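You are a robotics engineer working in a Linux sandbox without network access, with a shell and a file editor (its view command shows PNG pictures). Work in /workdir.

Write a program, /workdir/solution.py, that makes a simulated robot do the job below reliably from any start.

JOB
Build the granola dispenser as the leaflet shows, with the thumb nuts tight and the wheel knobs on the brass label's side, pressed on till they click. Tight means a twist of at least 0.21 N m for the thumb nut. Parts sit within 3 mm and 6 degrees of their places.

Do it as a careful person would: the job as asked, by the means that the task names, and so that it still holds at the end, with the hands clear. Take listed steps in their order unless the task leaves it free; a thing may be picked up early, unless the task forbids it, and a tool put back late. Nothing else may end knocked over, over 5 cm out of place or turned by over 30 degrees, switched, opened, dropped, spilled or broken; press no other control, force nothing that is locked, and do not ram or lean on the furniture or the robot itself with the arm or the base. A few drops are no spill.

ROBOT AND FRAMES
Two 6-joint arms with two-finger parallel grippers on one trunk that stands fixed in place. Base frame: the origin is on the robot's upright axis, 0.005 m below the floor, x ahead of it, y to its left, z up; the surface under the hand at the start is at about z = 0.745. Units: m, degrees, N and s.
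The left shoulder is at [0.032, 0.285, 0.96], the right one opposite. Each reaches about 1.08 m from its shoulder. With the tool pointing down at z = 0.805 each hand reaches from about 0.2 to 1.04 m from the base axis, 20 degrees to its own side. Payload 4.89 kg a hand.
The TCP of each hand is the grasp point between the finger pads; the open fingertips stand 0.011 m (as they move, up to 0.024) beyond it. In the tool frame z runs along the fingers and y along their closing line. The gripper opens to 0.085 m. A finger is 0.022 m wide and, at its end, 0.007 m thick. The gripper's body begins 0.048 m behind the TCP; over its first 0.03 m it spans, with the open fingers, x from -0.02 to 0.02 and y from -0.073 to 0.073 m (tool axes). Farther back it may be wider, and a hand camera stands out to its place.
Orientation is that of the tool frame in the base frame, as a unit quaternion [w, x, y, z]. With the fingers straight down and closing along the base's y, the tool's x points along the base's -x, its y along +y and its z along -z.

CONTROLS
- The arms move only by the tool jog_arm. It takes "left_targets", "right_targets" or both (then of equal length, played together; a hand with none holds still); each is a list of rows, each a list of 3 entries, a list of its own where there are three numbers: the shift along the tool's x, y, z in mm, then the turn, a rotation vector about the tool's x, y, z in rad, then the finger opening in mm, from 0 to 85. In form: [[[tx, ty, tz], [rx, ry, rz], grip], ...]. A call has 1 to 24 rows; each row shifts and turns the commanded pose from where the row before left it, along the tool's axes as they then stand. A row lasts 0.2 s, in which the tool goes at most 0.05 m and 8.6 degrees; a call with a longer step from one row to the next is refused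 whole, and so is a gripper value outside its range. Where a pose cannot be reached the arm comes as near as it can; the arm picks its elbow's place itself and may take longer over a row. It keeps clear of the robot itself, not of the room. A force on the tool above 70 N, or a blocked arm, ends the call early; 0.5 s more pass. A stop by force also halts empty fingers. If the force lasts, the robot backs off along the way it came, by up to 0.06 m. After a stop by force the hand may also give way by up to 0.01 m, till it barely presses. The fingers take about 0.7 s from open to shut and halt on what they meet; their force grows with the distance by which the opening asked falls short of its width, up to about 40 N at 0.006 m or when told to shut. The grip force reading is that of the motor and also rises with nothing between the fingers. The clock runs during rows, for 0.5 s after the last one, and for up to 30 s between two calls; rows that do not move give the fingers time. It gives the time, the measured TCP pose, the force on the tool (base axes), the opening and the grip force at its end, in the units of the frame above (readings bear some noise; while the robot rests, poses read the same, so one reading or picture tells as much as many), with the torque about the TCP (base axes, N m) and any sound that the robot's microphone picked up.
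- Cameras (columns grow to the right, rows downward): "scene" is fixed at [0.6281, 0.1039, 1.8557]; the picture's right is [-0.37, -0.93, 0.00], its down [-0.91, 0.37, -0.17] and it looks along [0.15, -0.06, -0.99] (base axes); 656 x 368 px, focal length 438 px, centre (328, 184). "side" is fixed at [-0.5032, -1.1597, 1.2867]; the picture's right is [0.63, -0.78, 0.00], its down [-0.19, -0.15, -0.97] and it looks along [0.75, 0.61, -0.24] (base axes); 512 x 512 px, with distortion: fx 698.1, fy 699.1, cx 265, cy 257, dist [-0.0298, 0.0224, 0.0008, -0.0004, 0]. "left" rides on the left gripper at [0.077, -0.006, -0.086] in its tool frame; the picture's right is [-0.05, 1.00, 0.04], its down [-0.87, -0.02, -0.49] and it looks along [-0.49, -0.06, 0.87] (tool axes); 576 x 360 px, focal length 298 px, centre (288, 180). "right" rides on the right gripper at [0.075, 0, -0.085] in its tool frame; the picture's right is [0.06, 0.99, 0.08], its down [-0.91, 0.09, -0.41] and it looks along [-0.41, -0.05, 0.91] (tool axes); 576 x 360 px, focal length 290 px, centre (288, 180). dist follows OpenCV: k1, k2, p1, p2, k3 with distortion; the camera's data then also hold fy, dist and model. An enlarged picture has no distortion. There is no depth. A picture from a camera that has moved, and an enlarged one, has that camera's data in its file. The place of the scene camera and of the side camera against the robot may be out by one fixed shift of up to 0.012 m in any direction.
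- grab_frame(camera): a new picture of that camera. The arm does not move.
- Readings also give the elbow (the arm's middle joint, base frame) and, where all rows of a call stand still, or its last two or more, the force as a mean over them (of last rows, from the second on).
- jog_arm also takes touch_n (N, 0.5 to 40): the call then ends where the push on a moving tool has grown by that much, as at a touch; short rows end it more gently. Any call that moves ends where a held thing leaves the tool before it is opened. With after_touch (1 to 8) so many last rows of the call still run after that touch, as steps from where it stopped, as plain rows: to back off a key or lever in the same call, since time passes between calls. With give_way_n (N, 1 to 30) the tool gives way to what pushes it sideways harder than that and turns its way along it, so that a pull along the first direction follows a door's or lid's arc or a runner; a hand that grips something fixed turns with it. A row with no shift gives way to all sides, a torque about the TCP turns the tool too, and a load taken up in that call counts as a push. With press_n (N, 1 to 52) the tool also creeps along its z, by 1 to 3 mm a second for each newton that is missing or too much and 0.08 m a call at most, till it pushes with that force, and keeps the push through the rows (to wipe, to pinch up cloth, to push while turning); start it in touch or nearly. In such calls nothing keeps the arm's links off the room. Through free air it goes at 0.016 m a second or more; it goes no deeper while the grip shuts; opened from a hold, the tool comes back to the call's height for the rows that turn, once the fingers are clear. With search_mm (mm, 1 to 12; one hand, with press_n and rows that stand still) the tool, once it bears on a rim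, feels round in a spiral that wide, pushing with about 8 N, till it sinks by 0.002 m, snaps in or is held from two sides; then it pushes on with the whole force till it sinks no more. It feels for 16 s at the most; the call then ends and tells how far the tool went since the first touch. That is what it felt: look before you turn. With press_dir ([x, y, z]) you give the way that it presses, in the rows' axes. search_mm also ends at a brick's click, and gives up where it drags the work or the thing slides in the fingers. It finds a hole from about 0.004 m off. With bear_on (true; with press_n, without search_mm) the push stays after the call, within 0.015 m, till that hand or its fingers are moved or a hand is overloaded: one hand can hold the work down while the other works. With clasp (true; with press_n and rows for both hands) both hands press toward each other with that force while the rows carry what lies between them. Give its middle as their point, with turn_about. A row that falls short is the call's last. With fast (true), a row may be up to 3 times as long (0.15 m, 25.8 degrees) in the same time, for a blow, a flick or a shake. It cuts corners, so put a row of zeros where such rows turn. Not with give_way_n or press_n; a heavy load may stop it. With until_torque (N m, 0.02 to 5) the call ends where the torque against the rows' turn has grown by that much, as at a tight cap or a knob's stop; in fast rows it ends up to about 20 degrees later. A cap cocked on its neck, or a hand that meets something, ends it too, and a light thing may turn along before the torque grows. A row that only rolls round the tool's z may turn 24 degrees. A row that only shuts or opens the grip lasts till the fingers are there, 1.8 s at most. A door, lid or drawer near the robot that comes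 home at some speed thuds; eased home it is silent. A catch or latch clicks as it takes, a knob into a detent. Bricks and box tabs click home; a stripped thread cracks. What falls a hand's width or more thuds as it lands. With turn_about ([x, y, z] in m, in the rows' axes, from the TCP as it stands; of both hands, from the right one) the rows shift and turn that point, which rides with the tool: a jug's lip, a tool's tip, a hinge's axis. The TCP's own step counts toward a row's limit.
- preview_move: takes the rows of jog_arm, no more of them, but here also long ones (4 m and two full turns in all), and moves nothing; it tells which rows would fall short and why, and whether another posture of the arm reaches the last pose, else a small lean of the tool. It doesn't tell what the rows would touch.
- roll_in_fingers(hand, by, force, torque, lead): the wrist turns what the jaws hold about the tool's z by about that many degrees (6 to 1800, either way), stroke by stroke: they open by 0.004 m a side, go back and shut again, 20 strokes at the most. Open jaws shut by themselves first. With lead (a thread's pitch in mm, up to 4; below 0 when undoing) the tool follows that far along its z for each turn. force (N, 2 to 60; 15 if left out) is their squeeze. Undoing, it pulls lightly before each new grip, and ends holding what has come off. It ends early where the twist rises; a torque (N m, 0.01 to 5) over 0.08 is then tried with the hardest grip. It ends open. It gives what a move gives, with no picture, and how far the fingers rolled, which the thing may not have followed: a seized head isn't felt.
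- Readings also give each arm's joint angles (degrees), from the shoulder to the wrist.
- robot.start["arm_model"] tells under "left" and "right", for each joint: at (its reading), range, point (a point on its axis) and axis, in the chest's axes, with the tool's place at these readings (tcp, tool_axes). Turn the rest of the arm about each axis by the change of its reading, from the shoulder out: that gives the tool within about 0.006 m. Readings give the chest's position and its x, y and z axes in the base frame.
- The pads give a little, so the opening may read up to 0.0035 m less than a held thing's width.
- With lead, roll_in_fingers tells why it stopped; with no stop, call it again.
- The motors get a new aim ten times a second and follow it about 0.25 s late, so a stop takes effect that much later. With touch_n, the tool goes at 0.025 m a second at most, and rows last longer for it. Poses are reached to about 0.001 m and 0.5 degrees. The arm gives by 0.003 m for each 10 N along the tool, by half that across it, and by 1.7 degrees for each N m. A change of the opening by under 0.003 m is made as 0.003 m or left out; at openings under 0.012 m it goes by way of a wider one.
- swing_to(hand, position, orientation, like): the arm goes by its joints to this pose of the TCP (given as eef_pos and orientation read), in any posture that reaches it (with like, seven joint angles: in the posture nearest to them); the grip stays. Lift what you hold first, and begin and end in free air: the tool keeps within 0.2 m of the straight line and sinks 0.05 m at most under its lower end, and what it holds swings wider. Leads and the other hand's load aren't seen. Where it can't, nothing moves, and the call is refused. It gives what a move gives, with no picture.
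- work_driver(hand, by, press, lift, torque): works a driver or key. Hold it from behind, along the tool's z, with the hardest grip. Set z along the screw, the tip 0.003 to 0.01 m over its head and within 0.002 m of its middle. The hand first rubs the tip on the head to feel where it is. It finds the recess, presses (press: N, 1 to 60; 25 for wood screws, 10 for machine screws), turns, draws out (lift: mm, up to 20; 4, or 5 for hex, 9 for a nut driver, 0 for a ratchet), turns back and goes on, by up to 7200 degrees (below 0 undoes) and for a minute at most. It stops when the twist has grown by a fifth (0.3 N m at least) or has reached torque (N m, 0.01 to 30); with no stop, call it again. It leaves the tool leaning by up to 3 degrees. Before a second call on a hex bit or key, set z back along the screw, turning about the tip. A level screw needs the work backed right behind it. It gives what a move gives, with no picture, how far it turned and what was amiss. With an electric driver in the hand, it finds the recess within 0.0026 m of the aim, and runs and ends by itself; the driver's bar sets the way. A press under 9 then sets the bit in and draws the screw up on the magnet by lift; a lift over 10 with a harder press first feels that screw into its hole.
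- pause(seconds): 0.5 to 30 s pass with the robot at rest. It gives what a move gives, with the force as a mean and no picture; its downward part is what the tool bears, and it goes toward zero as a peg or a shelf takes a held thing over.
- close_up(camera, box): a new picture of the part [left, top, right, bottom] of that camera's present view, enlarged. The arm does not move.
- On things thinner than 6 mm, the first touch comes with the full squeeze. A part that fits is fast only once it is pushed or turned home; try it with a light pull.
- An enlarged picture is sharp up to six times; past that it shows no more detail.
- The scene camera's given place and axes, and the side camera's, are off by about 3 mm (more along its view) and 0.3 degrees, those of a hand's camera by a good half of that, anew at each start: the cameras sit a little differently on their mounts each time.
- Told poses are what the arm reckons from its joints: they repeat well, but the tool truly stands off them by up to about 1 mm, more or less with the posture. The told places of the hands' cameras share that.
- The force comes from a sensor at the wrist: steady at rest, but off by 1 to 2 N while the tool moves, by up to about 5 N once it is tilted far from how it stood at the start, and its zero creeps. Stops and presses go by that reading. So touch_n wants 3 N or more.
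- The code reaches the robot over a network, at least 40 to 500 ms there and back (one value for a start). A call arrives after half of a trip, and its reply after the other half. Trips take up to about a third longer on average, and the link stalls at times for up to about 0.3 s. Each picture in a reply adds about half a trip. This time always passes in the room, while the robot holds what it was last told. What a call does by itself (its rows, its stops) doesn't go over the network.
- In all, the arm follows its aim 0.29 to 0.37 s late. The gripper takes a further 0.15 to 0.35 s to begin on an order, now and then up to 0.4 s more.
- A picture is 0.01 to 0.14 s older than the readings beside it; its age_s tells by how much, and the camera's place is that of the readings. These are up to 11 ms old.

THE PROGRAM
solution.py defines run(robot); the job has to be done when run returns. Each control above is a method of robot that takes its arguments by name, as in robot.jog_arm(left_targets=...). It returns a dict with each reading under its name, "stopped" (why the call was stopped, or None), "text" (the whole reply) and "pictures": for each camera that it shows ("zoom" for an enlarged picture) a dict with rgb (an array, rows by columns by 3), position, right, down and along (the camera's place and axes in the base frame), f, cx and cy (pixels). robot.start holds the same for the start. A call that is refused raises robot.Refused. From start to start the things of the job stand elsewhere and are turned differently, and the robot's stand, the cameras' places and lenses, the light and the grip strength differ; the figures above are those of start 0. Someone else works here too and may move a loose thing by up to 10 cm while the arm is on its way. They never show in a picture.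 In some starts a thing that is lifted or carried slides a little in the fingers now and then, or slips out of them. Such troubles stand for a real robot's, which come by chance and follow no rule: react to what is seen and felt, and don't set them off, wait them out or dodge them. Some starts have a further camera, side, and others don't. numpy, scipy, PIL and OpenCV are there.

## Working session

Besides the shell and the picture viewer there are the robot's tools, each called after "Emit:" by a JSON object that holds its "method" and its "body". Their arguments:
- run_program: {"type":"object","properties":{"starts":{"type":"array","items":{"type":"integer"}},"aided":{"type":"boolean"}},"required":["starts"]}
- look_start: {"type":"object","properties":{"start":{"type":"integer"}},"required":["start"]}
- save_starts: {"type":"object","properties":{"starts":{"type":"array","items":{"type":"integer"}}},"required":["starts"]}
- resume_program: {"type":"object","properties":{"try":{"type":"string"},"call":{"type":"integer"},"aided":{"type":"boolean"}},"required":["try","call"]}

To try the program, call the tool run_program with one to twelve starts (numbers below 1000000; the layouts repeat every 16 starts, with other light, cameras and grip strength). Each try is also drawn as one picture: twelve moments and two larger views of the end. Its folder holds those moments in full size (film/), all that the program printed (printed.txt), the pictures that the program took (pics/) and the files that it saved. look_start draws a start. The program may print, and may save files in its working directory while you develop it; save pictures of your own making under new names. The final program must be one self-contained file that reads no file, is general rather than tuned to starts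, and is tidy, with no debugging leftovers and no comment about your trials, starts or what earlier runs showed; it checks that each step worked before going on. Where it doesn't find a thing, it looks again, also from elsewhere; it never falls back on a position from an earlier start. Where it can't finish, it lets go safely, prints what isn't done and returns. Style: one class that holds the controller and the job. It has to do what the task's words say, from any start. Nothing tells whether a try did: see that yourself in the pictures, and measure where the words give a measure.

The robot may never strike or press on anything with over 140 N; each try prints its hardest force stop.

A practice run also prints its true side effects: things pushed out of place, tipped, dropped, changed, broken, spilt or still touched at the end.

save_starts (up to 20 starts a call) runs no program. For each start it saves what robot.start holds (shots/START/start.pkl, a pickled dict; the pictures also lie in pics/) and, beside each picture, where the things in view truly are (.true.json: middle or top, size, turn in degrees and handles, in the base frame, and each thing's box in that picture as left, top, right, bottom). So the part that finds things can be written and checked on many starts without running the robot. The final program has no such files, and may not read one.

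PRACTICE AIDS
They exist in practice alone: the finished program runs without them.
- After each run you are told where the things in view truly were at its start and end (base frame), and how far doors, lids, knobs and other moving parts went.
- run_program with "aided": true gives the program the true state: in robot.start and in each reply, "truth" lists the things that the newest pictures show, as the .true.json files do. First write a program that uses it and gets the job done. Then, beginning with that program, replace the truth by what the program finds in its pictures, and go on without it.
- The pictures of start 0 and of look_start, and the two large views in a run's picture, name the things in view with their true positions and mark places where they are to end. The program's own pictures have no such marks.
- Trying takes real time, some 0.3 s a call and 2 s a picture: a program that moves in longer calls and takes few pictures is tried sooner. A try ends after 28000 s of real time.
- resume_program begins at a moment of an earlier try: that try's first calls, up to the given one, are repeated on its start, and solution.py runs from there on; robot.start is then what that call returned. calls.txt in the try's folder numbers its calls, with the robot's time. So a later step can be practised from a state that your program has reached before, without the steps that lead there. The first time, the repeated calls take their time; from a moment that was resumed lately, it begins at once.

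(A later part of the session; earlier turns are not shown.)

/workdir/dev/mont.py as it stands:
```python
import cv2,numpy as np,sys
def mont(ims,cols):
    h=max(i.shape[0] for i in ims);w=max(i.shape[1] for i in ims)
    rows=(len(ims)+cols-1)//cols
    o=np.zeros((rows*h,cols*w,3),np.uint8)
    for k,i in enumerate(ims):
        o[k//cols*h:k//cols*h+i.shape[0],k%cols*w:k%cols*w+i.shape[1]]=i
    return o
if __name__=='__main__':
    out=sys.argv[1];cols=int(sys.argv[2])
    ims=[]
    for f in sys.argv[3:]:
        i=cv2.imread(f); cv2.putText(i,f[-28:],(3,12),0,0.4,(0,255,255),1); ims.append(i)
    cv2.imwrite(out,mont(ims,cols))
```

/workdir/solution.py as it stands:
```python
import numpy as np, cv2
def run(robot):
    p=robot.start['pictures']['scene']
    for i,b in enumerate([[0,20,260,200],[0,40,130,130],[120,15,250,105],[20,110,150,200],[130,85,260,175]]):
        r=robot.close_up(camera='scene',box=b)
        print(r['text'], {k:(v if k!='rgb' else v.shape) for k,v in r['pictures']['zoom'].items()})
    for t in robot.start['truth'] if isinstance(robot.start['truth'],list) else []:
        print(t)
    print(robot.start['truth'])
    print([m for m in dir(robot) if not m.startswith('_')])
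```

Emit:
{"method": "run_program", "body": {"starts": [12], "aided": true}}

```text
start 12: the program ran to its end; ended at 1 s after 5 calls; force stops 0; side effects: none; picture: runs/002_start12/film.png
truly, at the start (base frame, m): granola dispenser base middle [0.816, -0.201, 0.78], turned -8.0 degrees; bridge plate middle [0.624, -0.156, 0.735], turned -92.0 degrees; crumb dish middle [0.685, 0.148, 0.738], turned 17.0 degrees; granola chute middle [0.917, 0.182, 0.766], turned 174.0 degrees; portion wheel middle [0.733, 0.276, 0.748], turned -72.0 degrees; granola hopper middle [0.927, 0.059, 0.785], turned -26.0 degrees; hopper lid middle [1.016, -0.085, 0.743], turned 9.0 degrees; crumb dish middle [0.797, -0.007, 0.738], turned 40.0 degrees; granola chute middle [0.706, -0.574, 0.766], turned 179.0 degrees; portion wheel middle [0.87, -0.452, 0.748], turned -62.0 degrees; granola hopper middle [0.87, -0.579, 0.785], turned -151.0 degrees; hopper lid middle [0.769, -0.383, 0.743], turned -96.0 degrees; thumb nut middle [0.657, -0.401, 0.737], turned -86.0 degrees; wheel knob middle [0.607, -0.633, 0.741], turned 52.0 degrees; thumb nut middle [0.662, 0.034, 0.737], turned -146.0 degrees; wheel knob middle [0.758, 0.362, 0.741], turned 139.0 degrees
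truly, at the end (base frame, m): granola dispenser base middle [0.816, -0.201, 0.78], turned -8.0 degrees; bridge plate middle [0.624, -0.156, 0.735], turned -92.0 degrees; crumb dish middle [0.685, 0.148, 0.738], turned 17.0 degrees; granola chute middle [0.917, 0.182, 0.766], turned 174.0 degrees; portion wheel middle [0.733, 0.276, 0.748], turned -72.0 degrees; granola hopper middle [0.927, 0.059, 0.785], turned -26.0 degrees; hopper lid middle [1.016, -0.085, 0.743], turned 9.0 degrees; crumb dish middle [0.797, -0.007, 0.738], turned 40.0 degrees; granola chute middle [0.706, -0.574, 0.766], turned 179.0 degrees; portion wheel middle [0.87, -0.452, 0.748], turned -62.0 degrees; granola hopper middle [0.87, -0.579, 0.785], turned -151.0 degrees; hopper lid middle [0.769, -0.383, 0.743], turned -96.0 degrees; thumb nut middle [0.657, -0.401, 0.737], turned -86.0 degrees; wheel knob middle [0.607, -0.633, 0.741], turned 52.0 degrees; thumb nut middle [0.662, 0.034, 0.737], turned -146.0 degrees; wheel knob middle [0.758, 0.362, 0.741], turned 139.0 degrees
 0, 'foot_top_z': [0.73, 0.744]}
{'name': 'wheel knob', 'centre': [0.758, 0.362, 0.741], 'size': [0.032, 0.032, 0.022], 'yaw': 139.0, 'tilt': 0, 'foot_top_z': [0.73, 0.753]}
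[{'name': 'granola dispenser base', 'centre': [0.816, -0.201, 0.78], 'size': [0.275, 0.132, 0.1], 'yaw': -8.0, 'tilt': 0, 'foot_top_z': [0.73, 0.83]}, {'name': 'bridge plate', 'centre': [0.624, -0.156, 0.735], 'size': [0.266, 0.054, 0.009], 'yaw': -92.0, 'tilt': 0, 'foot_top_z': [0.73, 0.739]}, {'name': 'crumb dish', 'centre': [0.685, 0.148, 0.738], 'size': [0.079, 0.054, 0.015], 'yaw': 17.0, 'tilt': 0, 'foot_top_z': [0.73, 0.745]}, {'name': 'granola chute', 'centre': [0.917, 0.182, 0.766], 'size': [0.051, 0.041, 0.071], 'yaw': 174.0, 'tilt': 0, 'foot_top_z': [0.73, 0.801]}, {'name': 'portion wheel', 'centre': [0.733, 0.276, 0.748], 'size': [0.039, 0.035, 0.065], 'yaw': -72.0, 'tilt': 90, 'foot_top_z': [0.73, 0.766]}, {'name': 'granola hopper', 'centre': [0.927, 0.059, 0.785], 'size': [0.088, 0.054, 0.111], 'yaw': -26.0, 'tilt': 0, 'foot_top_z': [0.73, 0.841]}, {'name': 'hopper lid', 'centre': [1.016, -0.085, 0.743], 'size': [0.09, 0.056, 0.025], 'yaw': 9.0, 'tilt': 0, 'foot_top_z': [0.73, 0.755]}, {'name': 'crumb dish', 'centre': [0.797, -0.007, 0.738], 'size': [0.079, 0.054, 0.015], 'yaw': 40.0, 'tilt': 0, 'foot_top_z': [0.73, 0.745]}, {'name': 'granola chute', 'centre': [0.706, -0.574, 0.766], 'size': [0.051, 0.041, 0.071], 'yaw': 179.0, 'tilt': 0, 'foot_top_z': [0.73, 0.801]}, {'name': 'portion wheel', 'centre': [0.87, -0.452, 0.748], 'size': [0.039, 0.035, 0.065], 'yaw': -62.0, 'tilt': 90, 'foot_top_z': [0.73, 0.766]}, {'name': 'granola hopper', 'centre': [0.87, -0.579, 0.785], 'size': [0.088, 0.054, 0.111], 'yaw': -151.0, 'tilt': 0, 'foot_top_z': [0.73, 0.841]}, {'name': 'hopper lid', 'centre': [0.769, -0.383, 0.743], 'size': [0.09, 0.056, 0.025], 'yaw': -96.0, 'tilt': 0, 'foot_top_z': [0.73, 0.755]}, {'name': 'thumb nut', 'centre': [0.657, -0.401, 0.737], 'size':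 [0.028, 0.028, 0.014], 'yaw': -86.0, 'tilt': 0, 'foot_top_z': [0.73, 0.744]}, {'name': 'wheel knob', 'centre': [0.607, -0.633, 0.741], 'size': [0.032, 0.032, 0.022], 'yaw': 52.0, 'tilt': 0, 'foot_top_z': [0.73, 0.753]}, {'name': 'thumb nut', 'centre': [0.662, 0.034, 0.737], 'size': [0.028, 0.028, 0.014], 'yaw': -146.0, 'tilt': 0, 'foot_top_z': [0.73, 0.744]}, {'name': 'wheel knob', 'centre': [0.758, 0.362, 0.741], 'size': [0.032, 0.032, 0.022], 'yaw': 139.0, 'tilt': 0, 'foot_top_z': [0.73, 0.753]}]
['Refused', 'start']
```

```bash
cd /workdir; ls -R runs/002_start12; cat runs/002_start12/calls.txt; head -c 2500 runs/002_start12/printed.txt
```

```text
runs/002_start12:
calls.txt
film
film.png
pics
printed.txt
solution.py

runs/002_start12/film:
00_0s.png
01_0s.png
02_0s.png
03_0s.png
04_0s.png
05_0s.png
06_1s.png
07_1s.png
08_1s.png
09_1s.png
10_1s.png
11_1s.png

runs/002_start12/pics:
000_left.json
000_left.png
000_right.json
000_right.png
000_scene.json
000_scene.png
000_side.json
000_side.png
001_zoom.json
001_zoom.png
002_zoom.json
002_zoom.png
003_zoom.json
003_zoom.png
004_zoom.json
004_zoom.png
005_zoom.json
005_zoom.png
1 0.1 s close_up
2 0.1 s close_up
3 0.3 s close_up
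4 0.4 s close_up
5 0.5 s close_up
2.04 times; it has an f, cx and cy of its own {'position': array([0.5527, 0.0612, 1.9327]), 'right': array([-0.464 , -0.8858,  0.    ]), 'down': array([-0.8532,  0.4469, -0.2687]), 'along': array([ 0.238 , -0.1247, -0.9632]), 'f': 1033.5, 'cx': 670.6, 'cy': 335.3, 'age_s': 0.048, 'rgb': (368, 656, 3)}
4.09 times; it has an f, cx and cy of its own {'position': array([0.5527, 0.0612, 1.9327]), 'right': array([-0.464 , -0.8858,  0.    ]), 'down': array([-0.8532,  0.4469, -0.2687]), 'along': array([ 0.238 , -0.1247, -0.9632]), 'f': 2067.1, 'cx': 1341.2, 'cy': 588.8, 'age_s': 0.048, 'rgb': (368, 656, 3)}
4.09 times; it has an f, cx and cy of its own {'position': array([0.5527, 0.0612, 1.9327]), 'right': array([-0.464 , -0.8858,  0.    ]), 'down': array([-0.8532,  0.4469, -0.2687]), 'along': array([ 0.238 , -0.1247, -0.9632]), 'f': 2067.1, 'cx': 912.7, 'cy': 691.0, 'age_s': 0.025, 'rgb': (368, 656, 3)}
4.09 times; it has an f, cx and cy of its own {'position': array([0.5527, 0.0612, 1.9327]), 'right': array([-0.464 , -0.8858,  0.    ]), 'down': array([-0.8532,  0.4469, -0.2687]), 'along': array([ 0.238 , -0.1247, -0.9632]), 'f': 2067.1, 'cx': 1321.6, 'cy': 302.6, 'age_s': 0.025, 'rgb': (368, 656, 3)}
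4.09 times; it has an f, cx and cy of its own {'position': array([0.5527, 0.0612, 1.9327]), 'right': array([-0.464 , -0.8858,  0.    ]), 'down': array([-0.8532,  0.4469, -0.2687]), 'along': array([ 0.238 , -0.1247, -0.9632]), 'f': 2067.1, 'cx': 871.8, 'cy': 404.8, 'age_s': 0.036, 'rgb': (368, 656, 3)}
{'name': 'granola dispenser base', 'centre': [0.816, -0.201, 0.78], 'size': [0.275, 0.132, 0.1], 'yaw': -8.0, 'tilt': 0, 'foot_top_z': [0.73, 0.83]}
{'name': 'bridge plate', 'centre': [0.624, -0.156, 0.735], 'size': [0.266, 0.054, 0.009], 'yaw': -92.0, 'tilt': 0, 'foot_top_z': [0.73, 0.739]}
{'name': 'crumb dish', 'centre': [0.685, 0.148, 0.738], 'size': [0.079, 0.054, 0.015], 'yaw': 17.0, 'tilt': 0, 'foot_top_z': [0.73, 0.745]}
{'name': 'granola chute', 'centre': [0.917, 0.182, 0.766], 'size': [0.051, 0.041, 0.071], 'yaw': 174.0, 'tilt': 0, 'foot_top_z': [0.73, 0.801]}
{'name': 'portion wheel', 'centre': [0.733, 0.276, 0.748], 'size': [0.039, 0.035, 0.065], 'yaw': -72.0, 'tilt': 90, 'foot_top_z': [0.73, 0.766]}
{'name': 'granola hopper', 'centre': [0.927, 0.059, 0.785], 'size': [0.088, 0.054, 0.111], 'yaw': -26.0, 'tilt': 0, 'foot_top_z': [0.73, 0.841]}
{'name': 'hopper lid', 'centre': [1.016, -0.085, 0.743], 'size': [0.09, 0.056, 0.025], 'yaw': 9.0, 'tilt': 0, 'foot_
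```

View /workdir/runs/002_start12/film.png

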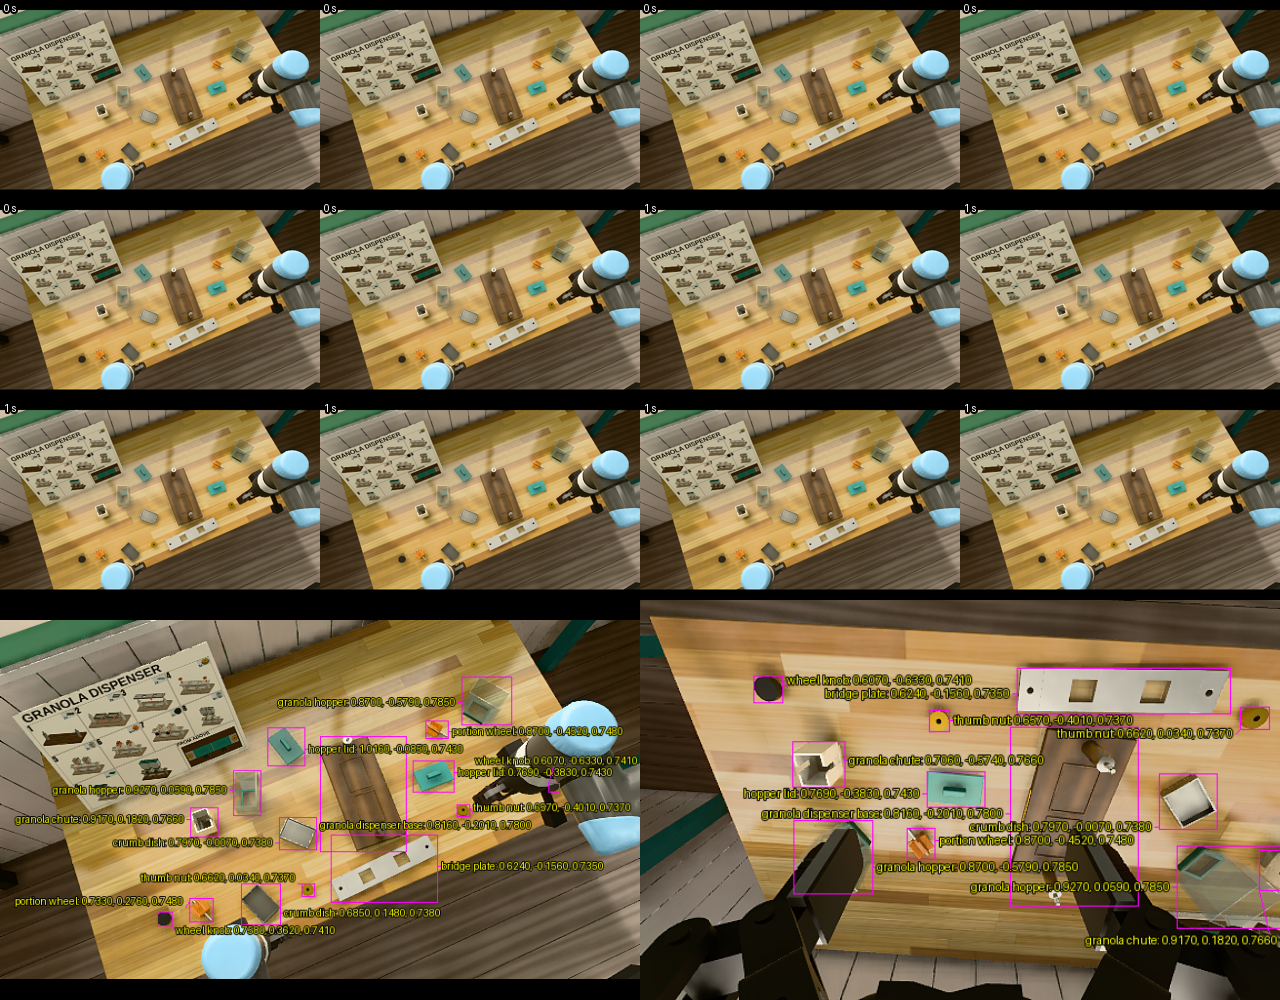

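```bash
cd /workdir; python3 dev/mont.py v/a.png 2 runs/002_start12/pics/00{2,3,4,5}_zoom.png; python3 -c "
import cv2;i=cv2.imread('v/a.png');cv2.imwrite('v/a.png',cv2.resize(i,None,fx=1.4,fy=1.4,interpolation=cv2.INTER_CUBIC))"
```

```text
(no output)
```

View /workdir/v/a.png

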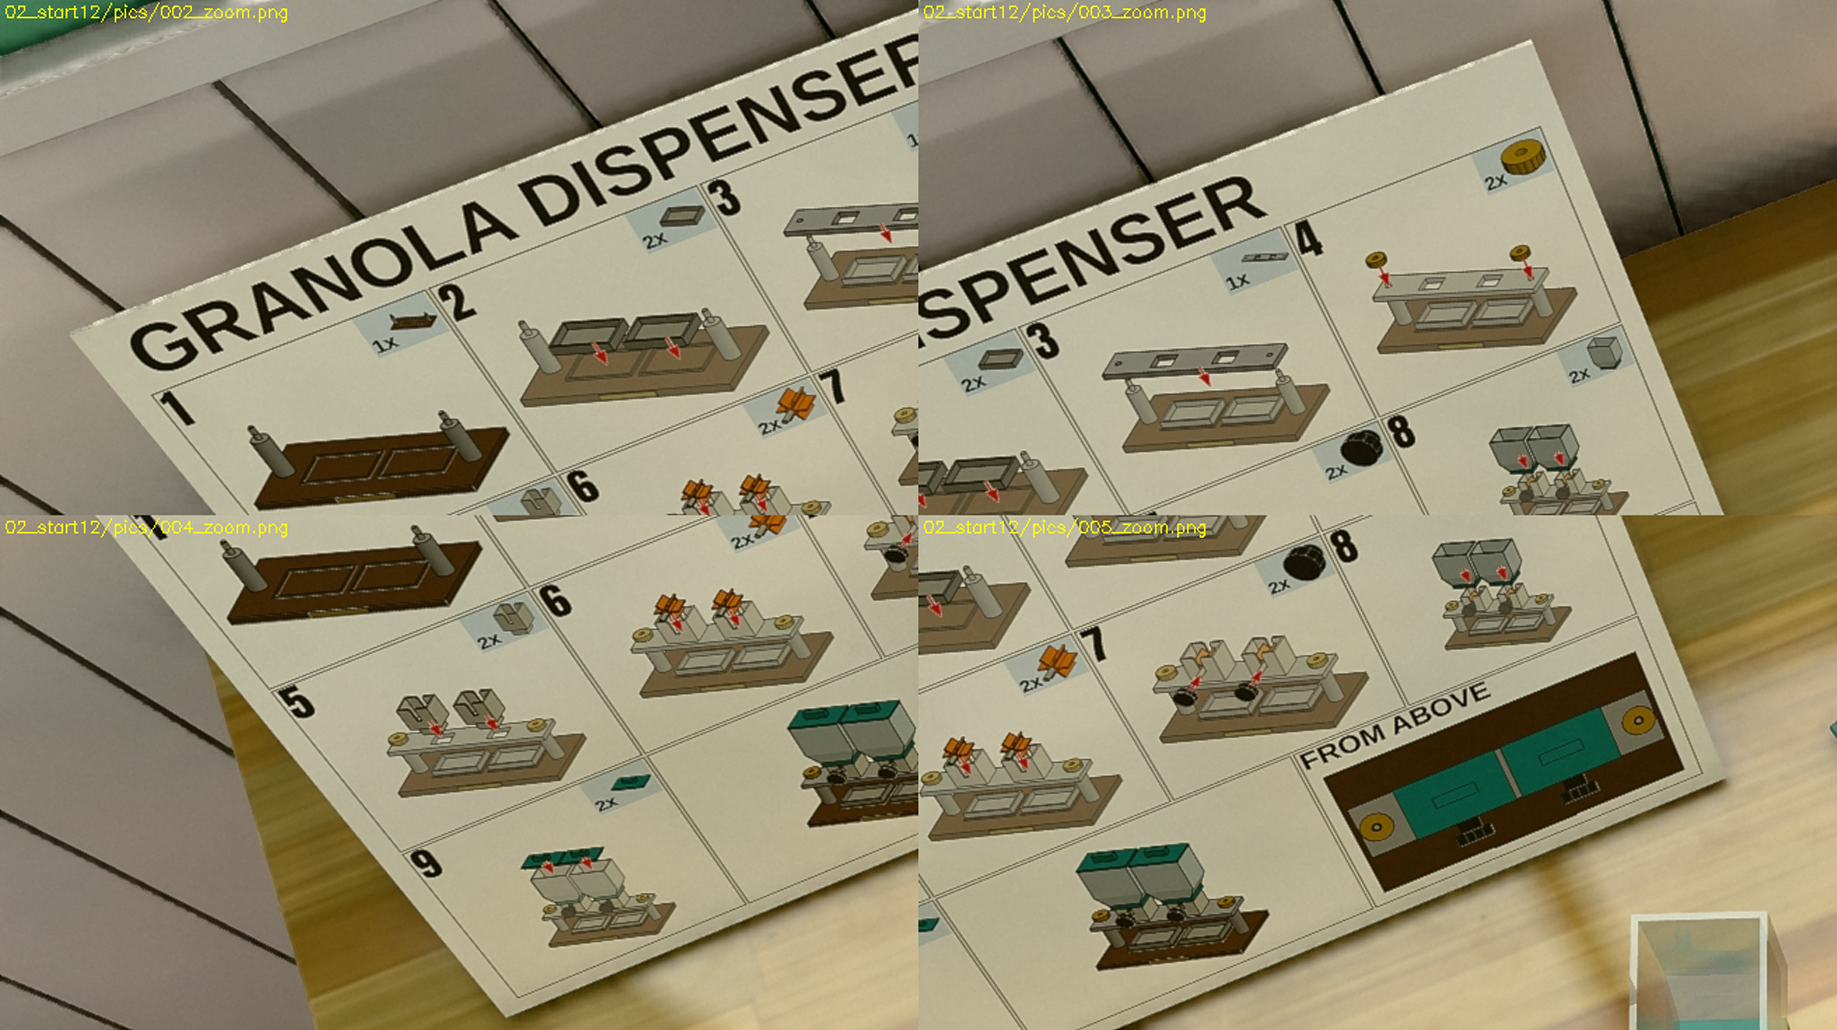

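```bash
cd /workdir; cat > dev/lib0.py <<'E'
import numpy as np, cv2, time, pickle
from scipy.spatial.transform import Rotation as Rot
def unit(v):
    v=np.asarray(v,float); return v/np.linalg.norm(v)
def rz(a): return Rot.from_euler('z',a,degrees=True).as_matrix()
def ry(a): return Rot.from_euler('y',a,degrees=True).as_matrix()
def rx(a): return Rot.from_euler('x',a,degrees=True).as_matrix()
DOWN=np.diag([-1.,1,-1])
class B:
    def __init__(s,robot):
        s.r=robot; s.last=robot.start; s.grip={h:min(85,robot.start[h+'_gripper_width']*1000) for h in('left','right')}
        s.cam={}
        for h in('left','right'):
            if h in robot.start['pictures']:
                p=robot.start['pictures'][h]
            else: p=robot.grab_frame(camera=h)['pictures'][h]
            P,R=s.pose(h)
            s.cam[h]=dict(t=R.T@(p['position']-P),R=R.T@np.array([p['right'],p['down'],p['along']]).T,f=p['f'],cx=p['cx'],cy=p['cy'])
    def pose(s,h):
        q=s.last[h+'_orientation']
        return np.array(s.last[h+'_eef_pos']),Rot.from_quat([q[1],q[2],q[3],q[0]]).as_matrix()
    def rows(s,P0,R0,P1,R1,g,step=0.04,astep=8):
        rv=Rot.from_matrix(R0.T@R1).as_rotvec()
        n=max(1,int(np.ceil(max(np.linalg.norm(P1-P0)/step,np.degrees(np.linalg.norm(rv))/astep))))
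        out=[];R=R0;dR=Rot.from_rotvec(rv/n).as_matrix()
        for i in range(n):
            out.append([(R.T@(P1-P0)/n*1000).tolist(),(rv/n).tolist(),float(g)]);R=R@dR
        return out
    def jog(s,h,rows,**kw):
        for i in range(0,len(rows),24):
            t=time.time()
            r=s.r.jog_arm(**{h+'_targets':rows[i:i+24]},**kw); s.last=r
            if r['stopped']: print('STOP',r['stopped']); break
        return r
    def move(s,h,P,R=None,g=None,step=0.04,astep=8,**kw):
        P0,R0=s.pose(h)
        if R is None:R=R0
        if g is not None:s.grip[h]=g
        r=s.jog(h,s.rows(P0,R0,np.array(P,float),R,s.grip[h],step,astep),**kw)
        P1,R1=s.pose(h)
        print('move',h,np.round(P,4),'err',np.round((P1-P)*1000,1),np.round(np.degrees(Rot.from_matrix(R1@R.T).as_rotvec()),2),'F',r[h+'_ft_force'],r[h+'_moment'],'t',r['time_s'],r[h+'_gripper_width'])
        return r
    def zoom(s,h,X,z):
        P,R=s.pose(h);c=s.cam[h]
        v=c['R'].T@(R.T@(np.array(X)-P)-c['t'])
        u=c['cx']+c['f']*v[0]/v[2];w=c['cy']+c['f']*v[1]/v[2]
        hw,hh=288/z,180/z
        u=np.clip(u,hw,576-hw);w=np.clip(w,hh,360-hh)
        return s.r.close_up(camera=h,box=[int(u-hw),int(w-hh),int(u+hw),int(w+hh)])
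    def view(s,h,X,R,d,up=0.25):
        c=s.cam[h]
        ray=unit(c['R']@np.array([0,-up,1]))
        return np.array(X)-R@(c['t']+ray*d)
E
cat > dev/p1.py <<'E'
def run(robot):
    b=B(robot); T=robot.start['truth']
    def find(n,h):
        c=[t for t in T if n in t['name']]
        sh=np.array([0.06,0.42 if h=='left' else -0.42])
        return min(c,key=lambda t:np.linalg.norm(np.array(t['centre'][:2])-sh))
    first=True
    for h,n,z in [('right','knob',6),('right','chute',3),('right','nut',6),('right','lid',3),('right','granola hopper',2),('left','portion',4),('left','dish',3)]:
        t=find(n,h);X=np.array(t['centre'])
        for yaw,tilt in [(0,-12),(0,35),(70 if h=='right' else -70,35)]:
            R=rz(yaw)@ry(-tilt)@DOWN
            P=b.view(h,X,R,0.28 if tilt>0 else 0.25)
            P[2]=max(P[2],0.875)
            t0=time.time()
            r=b.move(h,P,R)
            if first: print(r['text'],r.keys(),r['pictures'].keys());first=False
            t1=time.time()
            r=b.zoom(h,X,z)
            print(n,yaw,tilt,r['text'],round(t1-t0,1),round(time.time()-t1,1),list(r.keys()) if n=='knob' else '')
E
cat dev/lib0.py dev/p1.py > solution.py
```

```text
(no output)
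```

Emit:
{"method": "run_program", "body": {"starts": [12], "aided": true}}

```text
start 12: the program ran to its end; ended at 56 s after 42 calls; force stops 0; side effects: none; picture: runs/003_start12/film.png
truly, at the start (base frame, m): granola dispenser base middle [0.816, -0.201, 0.78], turned -8.0 degrees; bridge plate middle [0.624, -0.156, 0.735], turned -92.0 degrees; crumb dish middle [0.685, 0.148, 0.738], turned 17.0 degrees; granola chute middle [0.917, 0.182, 0.766], turned 174.0 degrees; portion wheel middle [0.733, 0.276, 0.748], turned -72.0 degrees; granola hopper middle [0.927, 0.059, 0.785], turned -26.0 degrees; hopper lid middle [1.016, -0.085, 0.743], turned 9.0 degrees; crumb dish middle [0.797, -0.007, 0.738], turned 40.0 degrees; granola chute middle [0.706, -0.574, 0.766], turned 179.0 degrees; portion wheel middle [0.87, -0.452, 0.748], turned -62.0 degrees; granola hopper middle [0.87, -0.579, 0.785], turned -151.0 degrees; hopper lid middle [0.769, -0.383, 0.743], turned -96.0 degrees; thumb nut middle [0.657, -0.401, 0.737], turned -86.0 degrees; wheel knob middle [0.607, -0.633, 0.741], turned 52.0 degrees; thumb nut middle [0.662, 0.034, 0.737], turned -146.0 degrees; wheel knob middle [0.758, 0.362, 0.741], turned 139.0 degrees
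truly, at the end (base frame, m): granola dispenser base middle [0.816, -0.201, 0.78], turned -8.0 degrees; bridge plate middle [0.624, -0.156, 0.735], turned -92.0 degrees; crumb dish middle [0.685, 0.148, 0.738], turned 17.0 degrees; granola chute middle [0.917, 0.182, 0.766], turned 174.0 degrees; portion wheel middle [0.733, 0.276, 0.748], turned -72.0 degrees; granola hopper middle [0.927, 0.059, 0.785], turned -26.0 degrees; hopper lid middle [1.016, -0.085, 0.743], turned 9.0 degrees; crumb dish middle [0.797, -0.007, 0.738], turned 40.0 degrees; granola chute middle [0.706, -0.574, 0.766], turned 179.0 degrees; portion wheel middle [0.87, -0.452, 0.748], turned -62.0 degrees; granola hopper middle [0.87, -0.579, 0.785], turned -151.0 degrees; hopper lid middle [0.769, -0.383, 0.743], turned -96.0 degrees; thumb nut middle [0.657, -0.401, 0.737], turned -86.0 degrees; wheel knob middle [0.607, -0.633, 0.741], turned 52.0 degrees; thumb nut middle [0.662, 0.034, 0.737], turned -146.0 degrees; wheel knob middle [0.758, 0.362, 0.741], turned 139.0 degrees
.01] F [0.1, 2.4, -0.3] [-0.26, -0.05, -0.07] t 23.1 0.0853
nut 70 35 6.00 times; it has an f, cx and cy of its own 1.6 0.5 
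move right [ 0.8129 -0.3757  0.8931] err [-0.5 -1.  -1.4] [-0.15 -0.07 -0.33] F [0.3, 2.4, 0.1] [-0.3, 0.0, 0.04] t 26.9 0.0853
lid 0 -12 3.00 times; it has an f, cx and cy of its own 2.2 0.4 
move right [ 0.6661 -0.3743  0.8966] err [-0.  -0.4  1.5] [-0.03 -0.02  0.11] F [0.3, 1.0, -1.2] [-0.16, -0.08, -0.04] t 29.0 0.0853
lid 0 35 3.00 times; it has an f, cx and cy of its own 1.3 0.5 
move right [ 0.7256 -0.4767  0.8966] err [ 0.1  0.8 -0.3] [0.11 0.07 0.21] F [-0.1, 2.8, -0.1] [-0.29, -0.04, -0.11] t 31.6 0.0853
lid 70 35 3.00 times; it has an f, cx and cy of its own 1.7 0.4 
move right [ 0.9139 -0.5717  0.9351] err [-12.2   5.4  -3.9] [ 1.6  -2.7   4.21] F [0.2, 0.9, 0.2] [-0.11, 0.01, 0.0] t 34.6 0.0853
granola hopper 0 -12 2.00 times; it has an f, cx and cy of its own 2.0 0.5 
move right [ 0.7671 -0.5703  0.9386] err [-1.  -0.4  0.6] [ 0.36 -0.02 -0.37] F [0.5, 0.9, -0.9] [-0.14, -0.05, -0.02] t 36.8 0.0853
granola hopper 0 35 2.00 times; it has an f, cx and cy of its own 1.4 0.4 
move right [ 0.8266 -0.6727  0.9386] err [ 0.8  0.6 -0. ] [-0.23  0.18  0.07] F [0.1, 2.0, -0.7] [-0.18, -0.06, -0.06] t 39.5 0.0853
granola hopper 70 35 2.00 times; it has an f, cx and cy of its own 1.9 0.4 
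move left [0.8119 0.2893 0.8965] err [-0.  -0.   0.2] [-0.24  0.17 -0.09] F [-0.2, -0.4, 0.2] [0.05, -0.03, 0.0] t 41.7 0.0853
portion 0 -12 4.00 times; it has an f, cx and cy of its own 1.5 0.5 
move left [0.6582 0.2913 0.9293] err [-0.6  0.1 -0.3] [ 0.36 -0.06 -0.01] F [0.5, 1.3, 0.6] [-0.17, 0.08, -0.1] t 43.7 0.0853
portion 0 35 4.00 times; it has an f, cx and cy of its own 1.3 0.4 
move left [0.7218 0.3515 0.9293] err [0.3 0.2 0.7] [-0.08 -0.14  0.19] F [-0.9, 1.0, 0.3] [-0.11, -0.05, 0.04] t 46.3 0.0853
portion -70 35 4.00 times; it has an f, cx and cy of its own 1.7 0.4 
move left [0.7639 0.1613 0.8865] err [-0.1  0.8 -0.6] [ 0.09  0.05 -0.24] F [-0.5, -0.2, 0.3] [0.02, -0.08, 0.0] t 50.1 0.0853
dish 0 -12 3.00 times; it has an f, cx and cy of its own 2.6 0.5 
move left [0.6102 0.1633 0.9193] err [-0.1 -1.6 -0. ] [-0.29  0.09  0.15] F [0.6, 2.0, 0.1] [-0.24, 0.05, -0.15] t 52.9 0.0853
dish 0 35 3.00 times; it has an f, cx and cy of its own 1.8 0.4 
move left [0.6738 0.2235 0.9193] err [-0.2 -0.1  0.6] [ 0.12 -0.36 -0.06] F [-0.9, 1.6, 0.1] [-0.2, -0.07, 0.03] t 55.6 0.0853
dish -70 35 3.00 times; it has an f, cx and cy of its own 1.8 0.5
```

Emit:
{"method": "save_starts", "body": {"starts": [16,17,28,32]}}

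```text
shots/16: start.pkl, pics/000_scene.true.json, pics/000_right.true.json, pics/000_left.true.json, pics/000_side.true.json
shots/17: start.pkl, pics/000_scene.true.json, pics/000_right.true.json, pics/000_left.true.json, pics/000_side.true.json
shots/28: start.pkl, pics/000_scene.true.json, pics/000_right.true.json, pics/000_left.true.json, pics/000_side.true.json
shots/32: start.pkl, pics/000_scene.true.json, pics/000_right.true.json, pics/000_left.true.json, pics/000_side.true.json
```

```bash
cd /workdir; head -c 2000 runs/003_start12/printed.txt; ls runs/003_start12/pics | head -20; python3 dev/mont.py v/a.png 3 $(ls runs/003_start12/pics/*zoom.png | head -12);  python3 dev/mont.py v/b.png 3 $(ls runs/003_start12/pics/*zoom.png | tail -9); python3 - <<'E'
import json
for s in (0,16,32,12,28):
    T=json.load(open(f'shots/{s}/pics/000_scene.true.json'))['things']
    print(s,[(t['centre'],t['yaw'],t['size'][0]) for t in T[:5]])
E
```

```text
move right [ 0.6509 -0.6257  0.8911] err [ 0.3 -0.1  0.1] [ 0.34  0.06 -0.04] F [0.1, 1.1, 1.0] [-0.11, -0.04, 0.0] t 2.5 0.0853
time_s: 2.5
left_eef_pos: [0.5887, 0.1743, 0.9754]
left_orientation: [0.001, 0.001, 1.0, 0.0]
left_ft_force: [0.5, -0.3, 0.2]
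left_moment: [0.06, 0.06, 0.0]
left_gripper_width: 0.0853
left_grasp_force: 0.1
left_joint angles: [11.6, 14.5, 0.0, 98.6, 113.3, 90.0, 11.6]
left_elbow: [0.1629, 0.3919, 1.371]
right_eef_pos: [0.6512, -0.6258, 0.8912]
right_orientation: [-0.105, 0.0, 0.994, 0.003]
right_ft_force: [0.1, 1.1, 1.0]
right_moment: [-0.11, -0.04, 0.0]
right_gripper_width: 0.0853
right_grasp_force: 0.0
right_joint angles: [-29.3, 30.4, 0.0, 87.0, 106.7, 95.7, -28.8]
right_elbow: [0.2511, -0.519, 1.327]
right joints allow a turn about the tool's z of: [200.0, -140.0]
chest position: [0.0001, -0.0001, 0.9601]
chest axes: [[1.0, -0.0001, 0.0], [0.0001, 1.0, -0.0001], [0.0, 0.0001, 1.0]] dict_keys(['stopped', 'text', 'time_s', 'left_eef_pos', 'left_orientation', 'left_ft_force', 'left_moment', 'left_gripper_width', 'left_grasp_force', 'left_joint angles', 'left_elbow', 'right_eef_pos', 'right_orientation', 'right_ft_force', 'right_moment', 'right_gripper_width', 'right_grasp_force', 'right_joint angles', 'right_elbow', "right joints allow a turn about the tool's z of", 'chest position', 'chest axes', 'truth', 'pictures']) dict_keys([])
knob 0 -12 6.00 times; it has an f, cx and cy of its own 1.8 0.6 ['stopped', 'text', '6.00 times; it has an f, cx and cy of its own', 'truth', 'pictures']
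move right [ 0.5041 -0.6243  0.8946] err [-0.4  0.3 -0.1] [-0.44  0.09 -0.14] F [0.5, 0.7, -2.6] [-0.09, -0.2, 0.0] t 4.6 0.0853
knob 0 35 6.00 times; it has an f, cx and cy of its own 1.4 0.4 ['stopped', 'text', '6.00 times; it has an f, cx and cy of its own', 'truth', 'pictures']
move right [ 0.5636 -0.7267  0.8946] err [ 0.9  0.8 -0. ] [ 0.18 -0.02  0.19] F [0.3, 2.7, -0.4] [-0.29, -0.06, -0.1] t 7.2 0.0853
knob 70 35 6.00 times; it has an f, cx and cy of 000_left.json
000_left.png
000_right.json
000_right.png
000_scene.json
000_scene.png
000_side.json
000_side.png
002_zoom.json
002_zoom.png
004_zoom.json
004_zoom.png
007_zoom.json
007_zoom.png
009_zoom.json
009_zoom.png
011_zoom.json
011_zoom.png
014_zoom.json
014_zoom.png
0 [([0.87, -0.111, 0.795], 166.0, 0.276), ([0.654, -0.132, 0.75], -108.0, 0.267), ([0.775, 0.147, 0.753], -113.0, 0.079), ([1.089, 0.275, 0.781], 21.0, 0.051), ([0.838, 0.241, 0.763], -118.0, 0.039)]
16 [([0.87, -0.112, 0.795], 166.0, 0.276), ([0.654, -0.132, 0.75], -108.0, 0.267), ([0.775, 0.146, 0.753], -113.0, 0.079), ([1.089, 0.274, 0.781], 21.0, 0.051), ([0.838, 0.241, 0.763], -118.0, 0.039)]
32 [([0.87, -0.111, 0.795], 166.0, 0.276), ([0.654, -0.132, 0.75], -108.0, 0.267), ([0.775, 0.147, 0.753], -113.0, 0.079), ([1.089, 0.275, 0.781], 21.0, 0.051), ([0.838, 0.241, 0.763], -118.0, 0.039)]
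12 [([0.816, -0.201, 0.78], -8.0, 0.275), ([0.624, -0.156, 0.735], -92.0, 0.266), ([0.685, 0.148, 0.738], 17.0, 0.079), ([0.917, 0.182, 0.766], 174.0, 0.051), ([0.733, 0.276, 0.748], -72.0, 0.039)]
28 [([0.816, -0.201, 0.78], -8.0, 0.275), ([0.624, -0.156, 0.735], -92.0, 0.266), ([0.685, 0.148, 0.738], 17.0, 0.079), ([0.917, 0.182, 0.766], 174.0, 0.051), ([0.733, 0.276, 0.748], -72.0, 0.039)]
```

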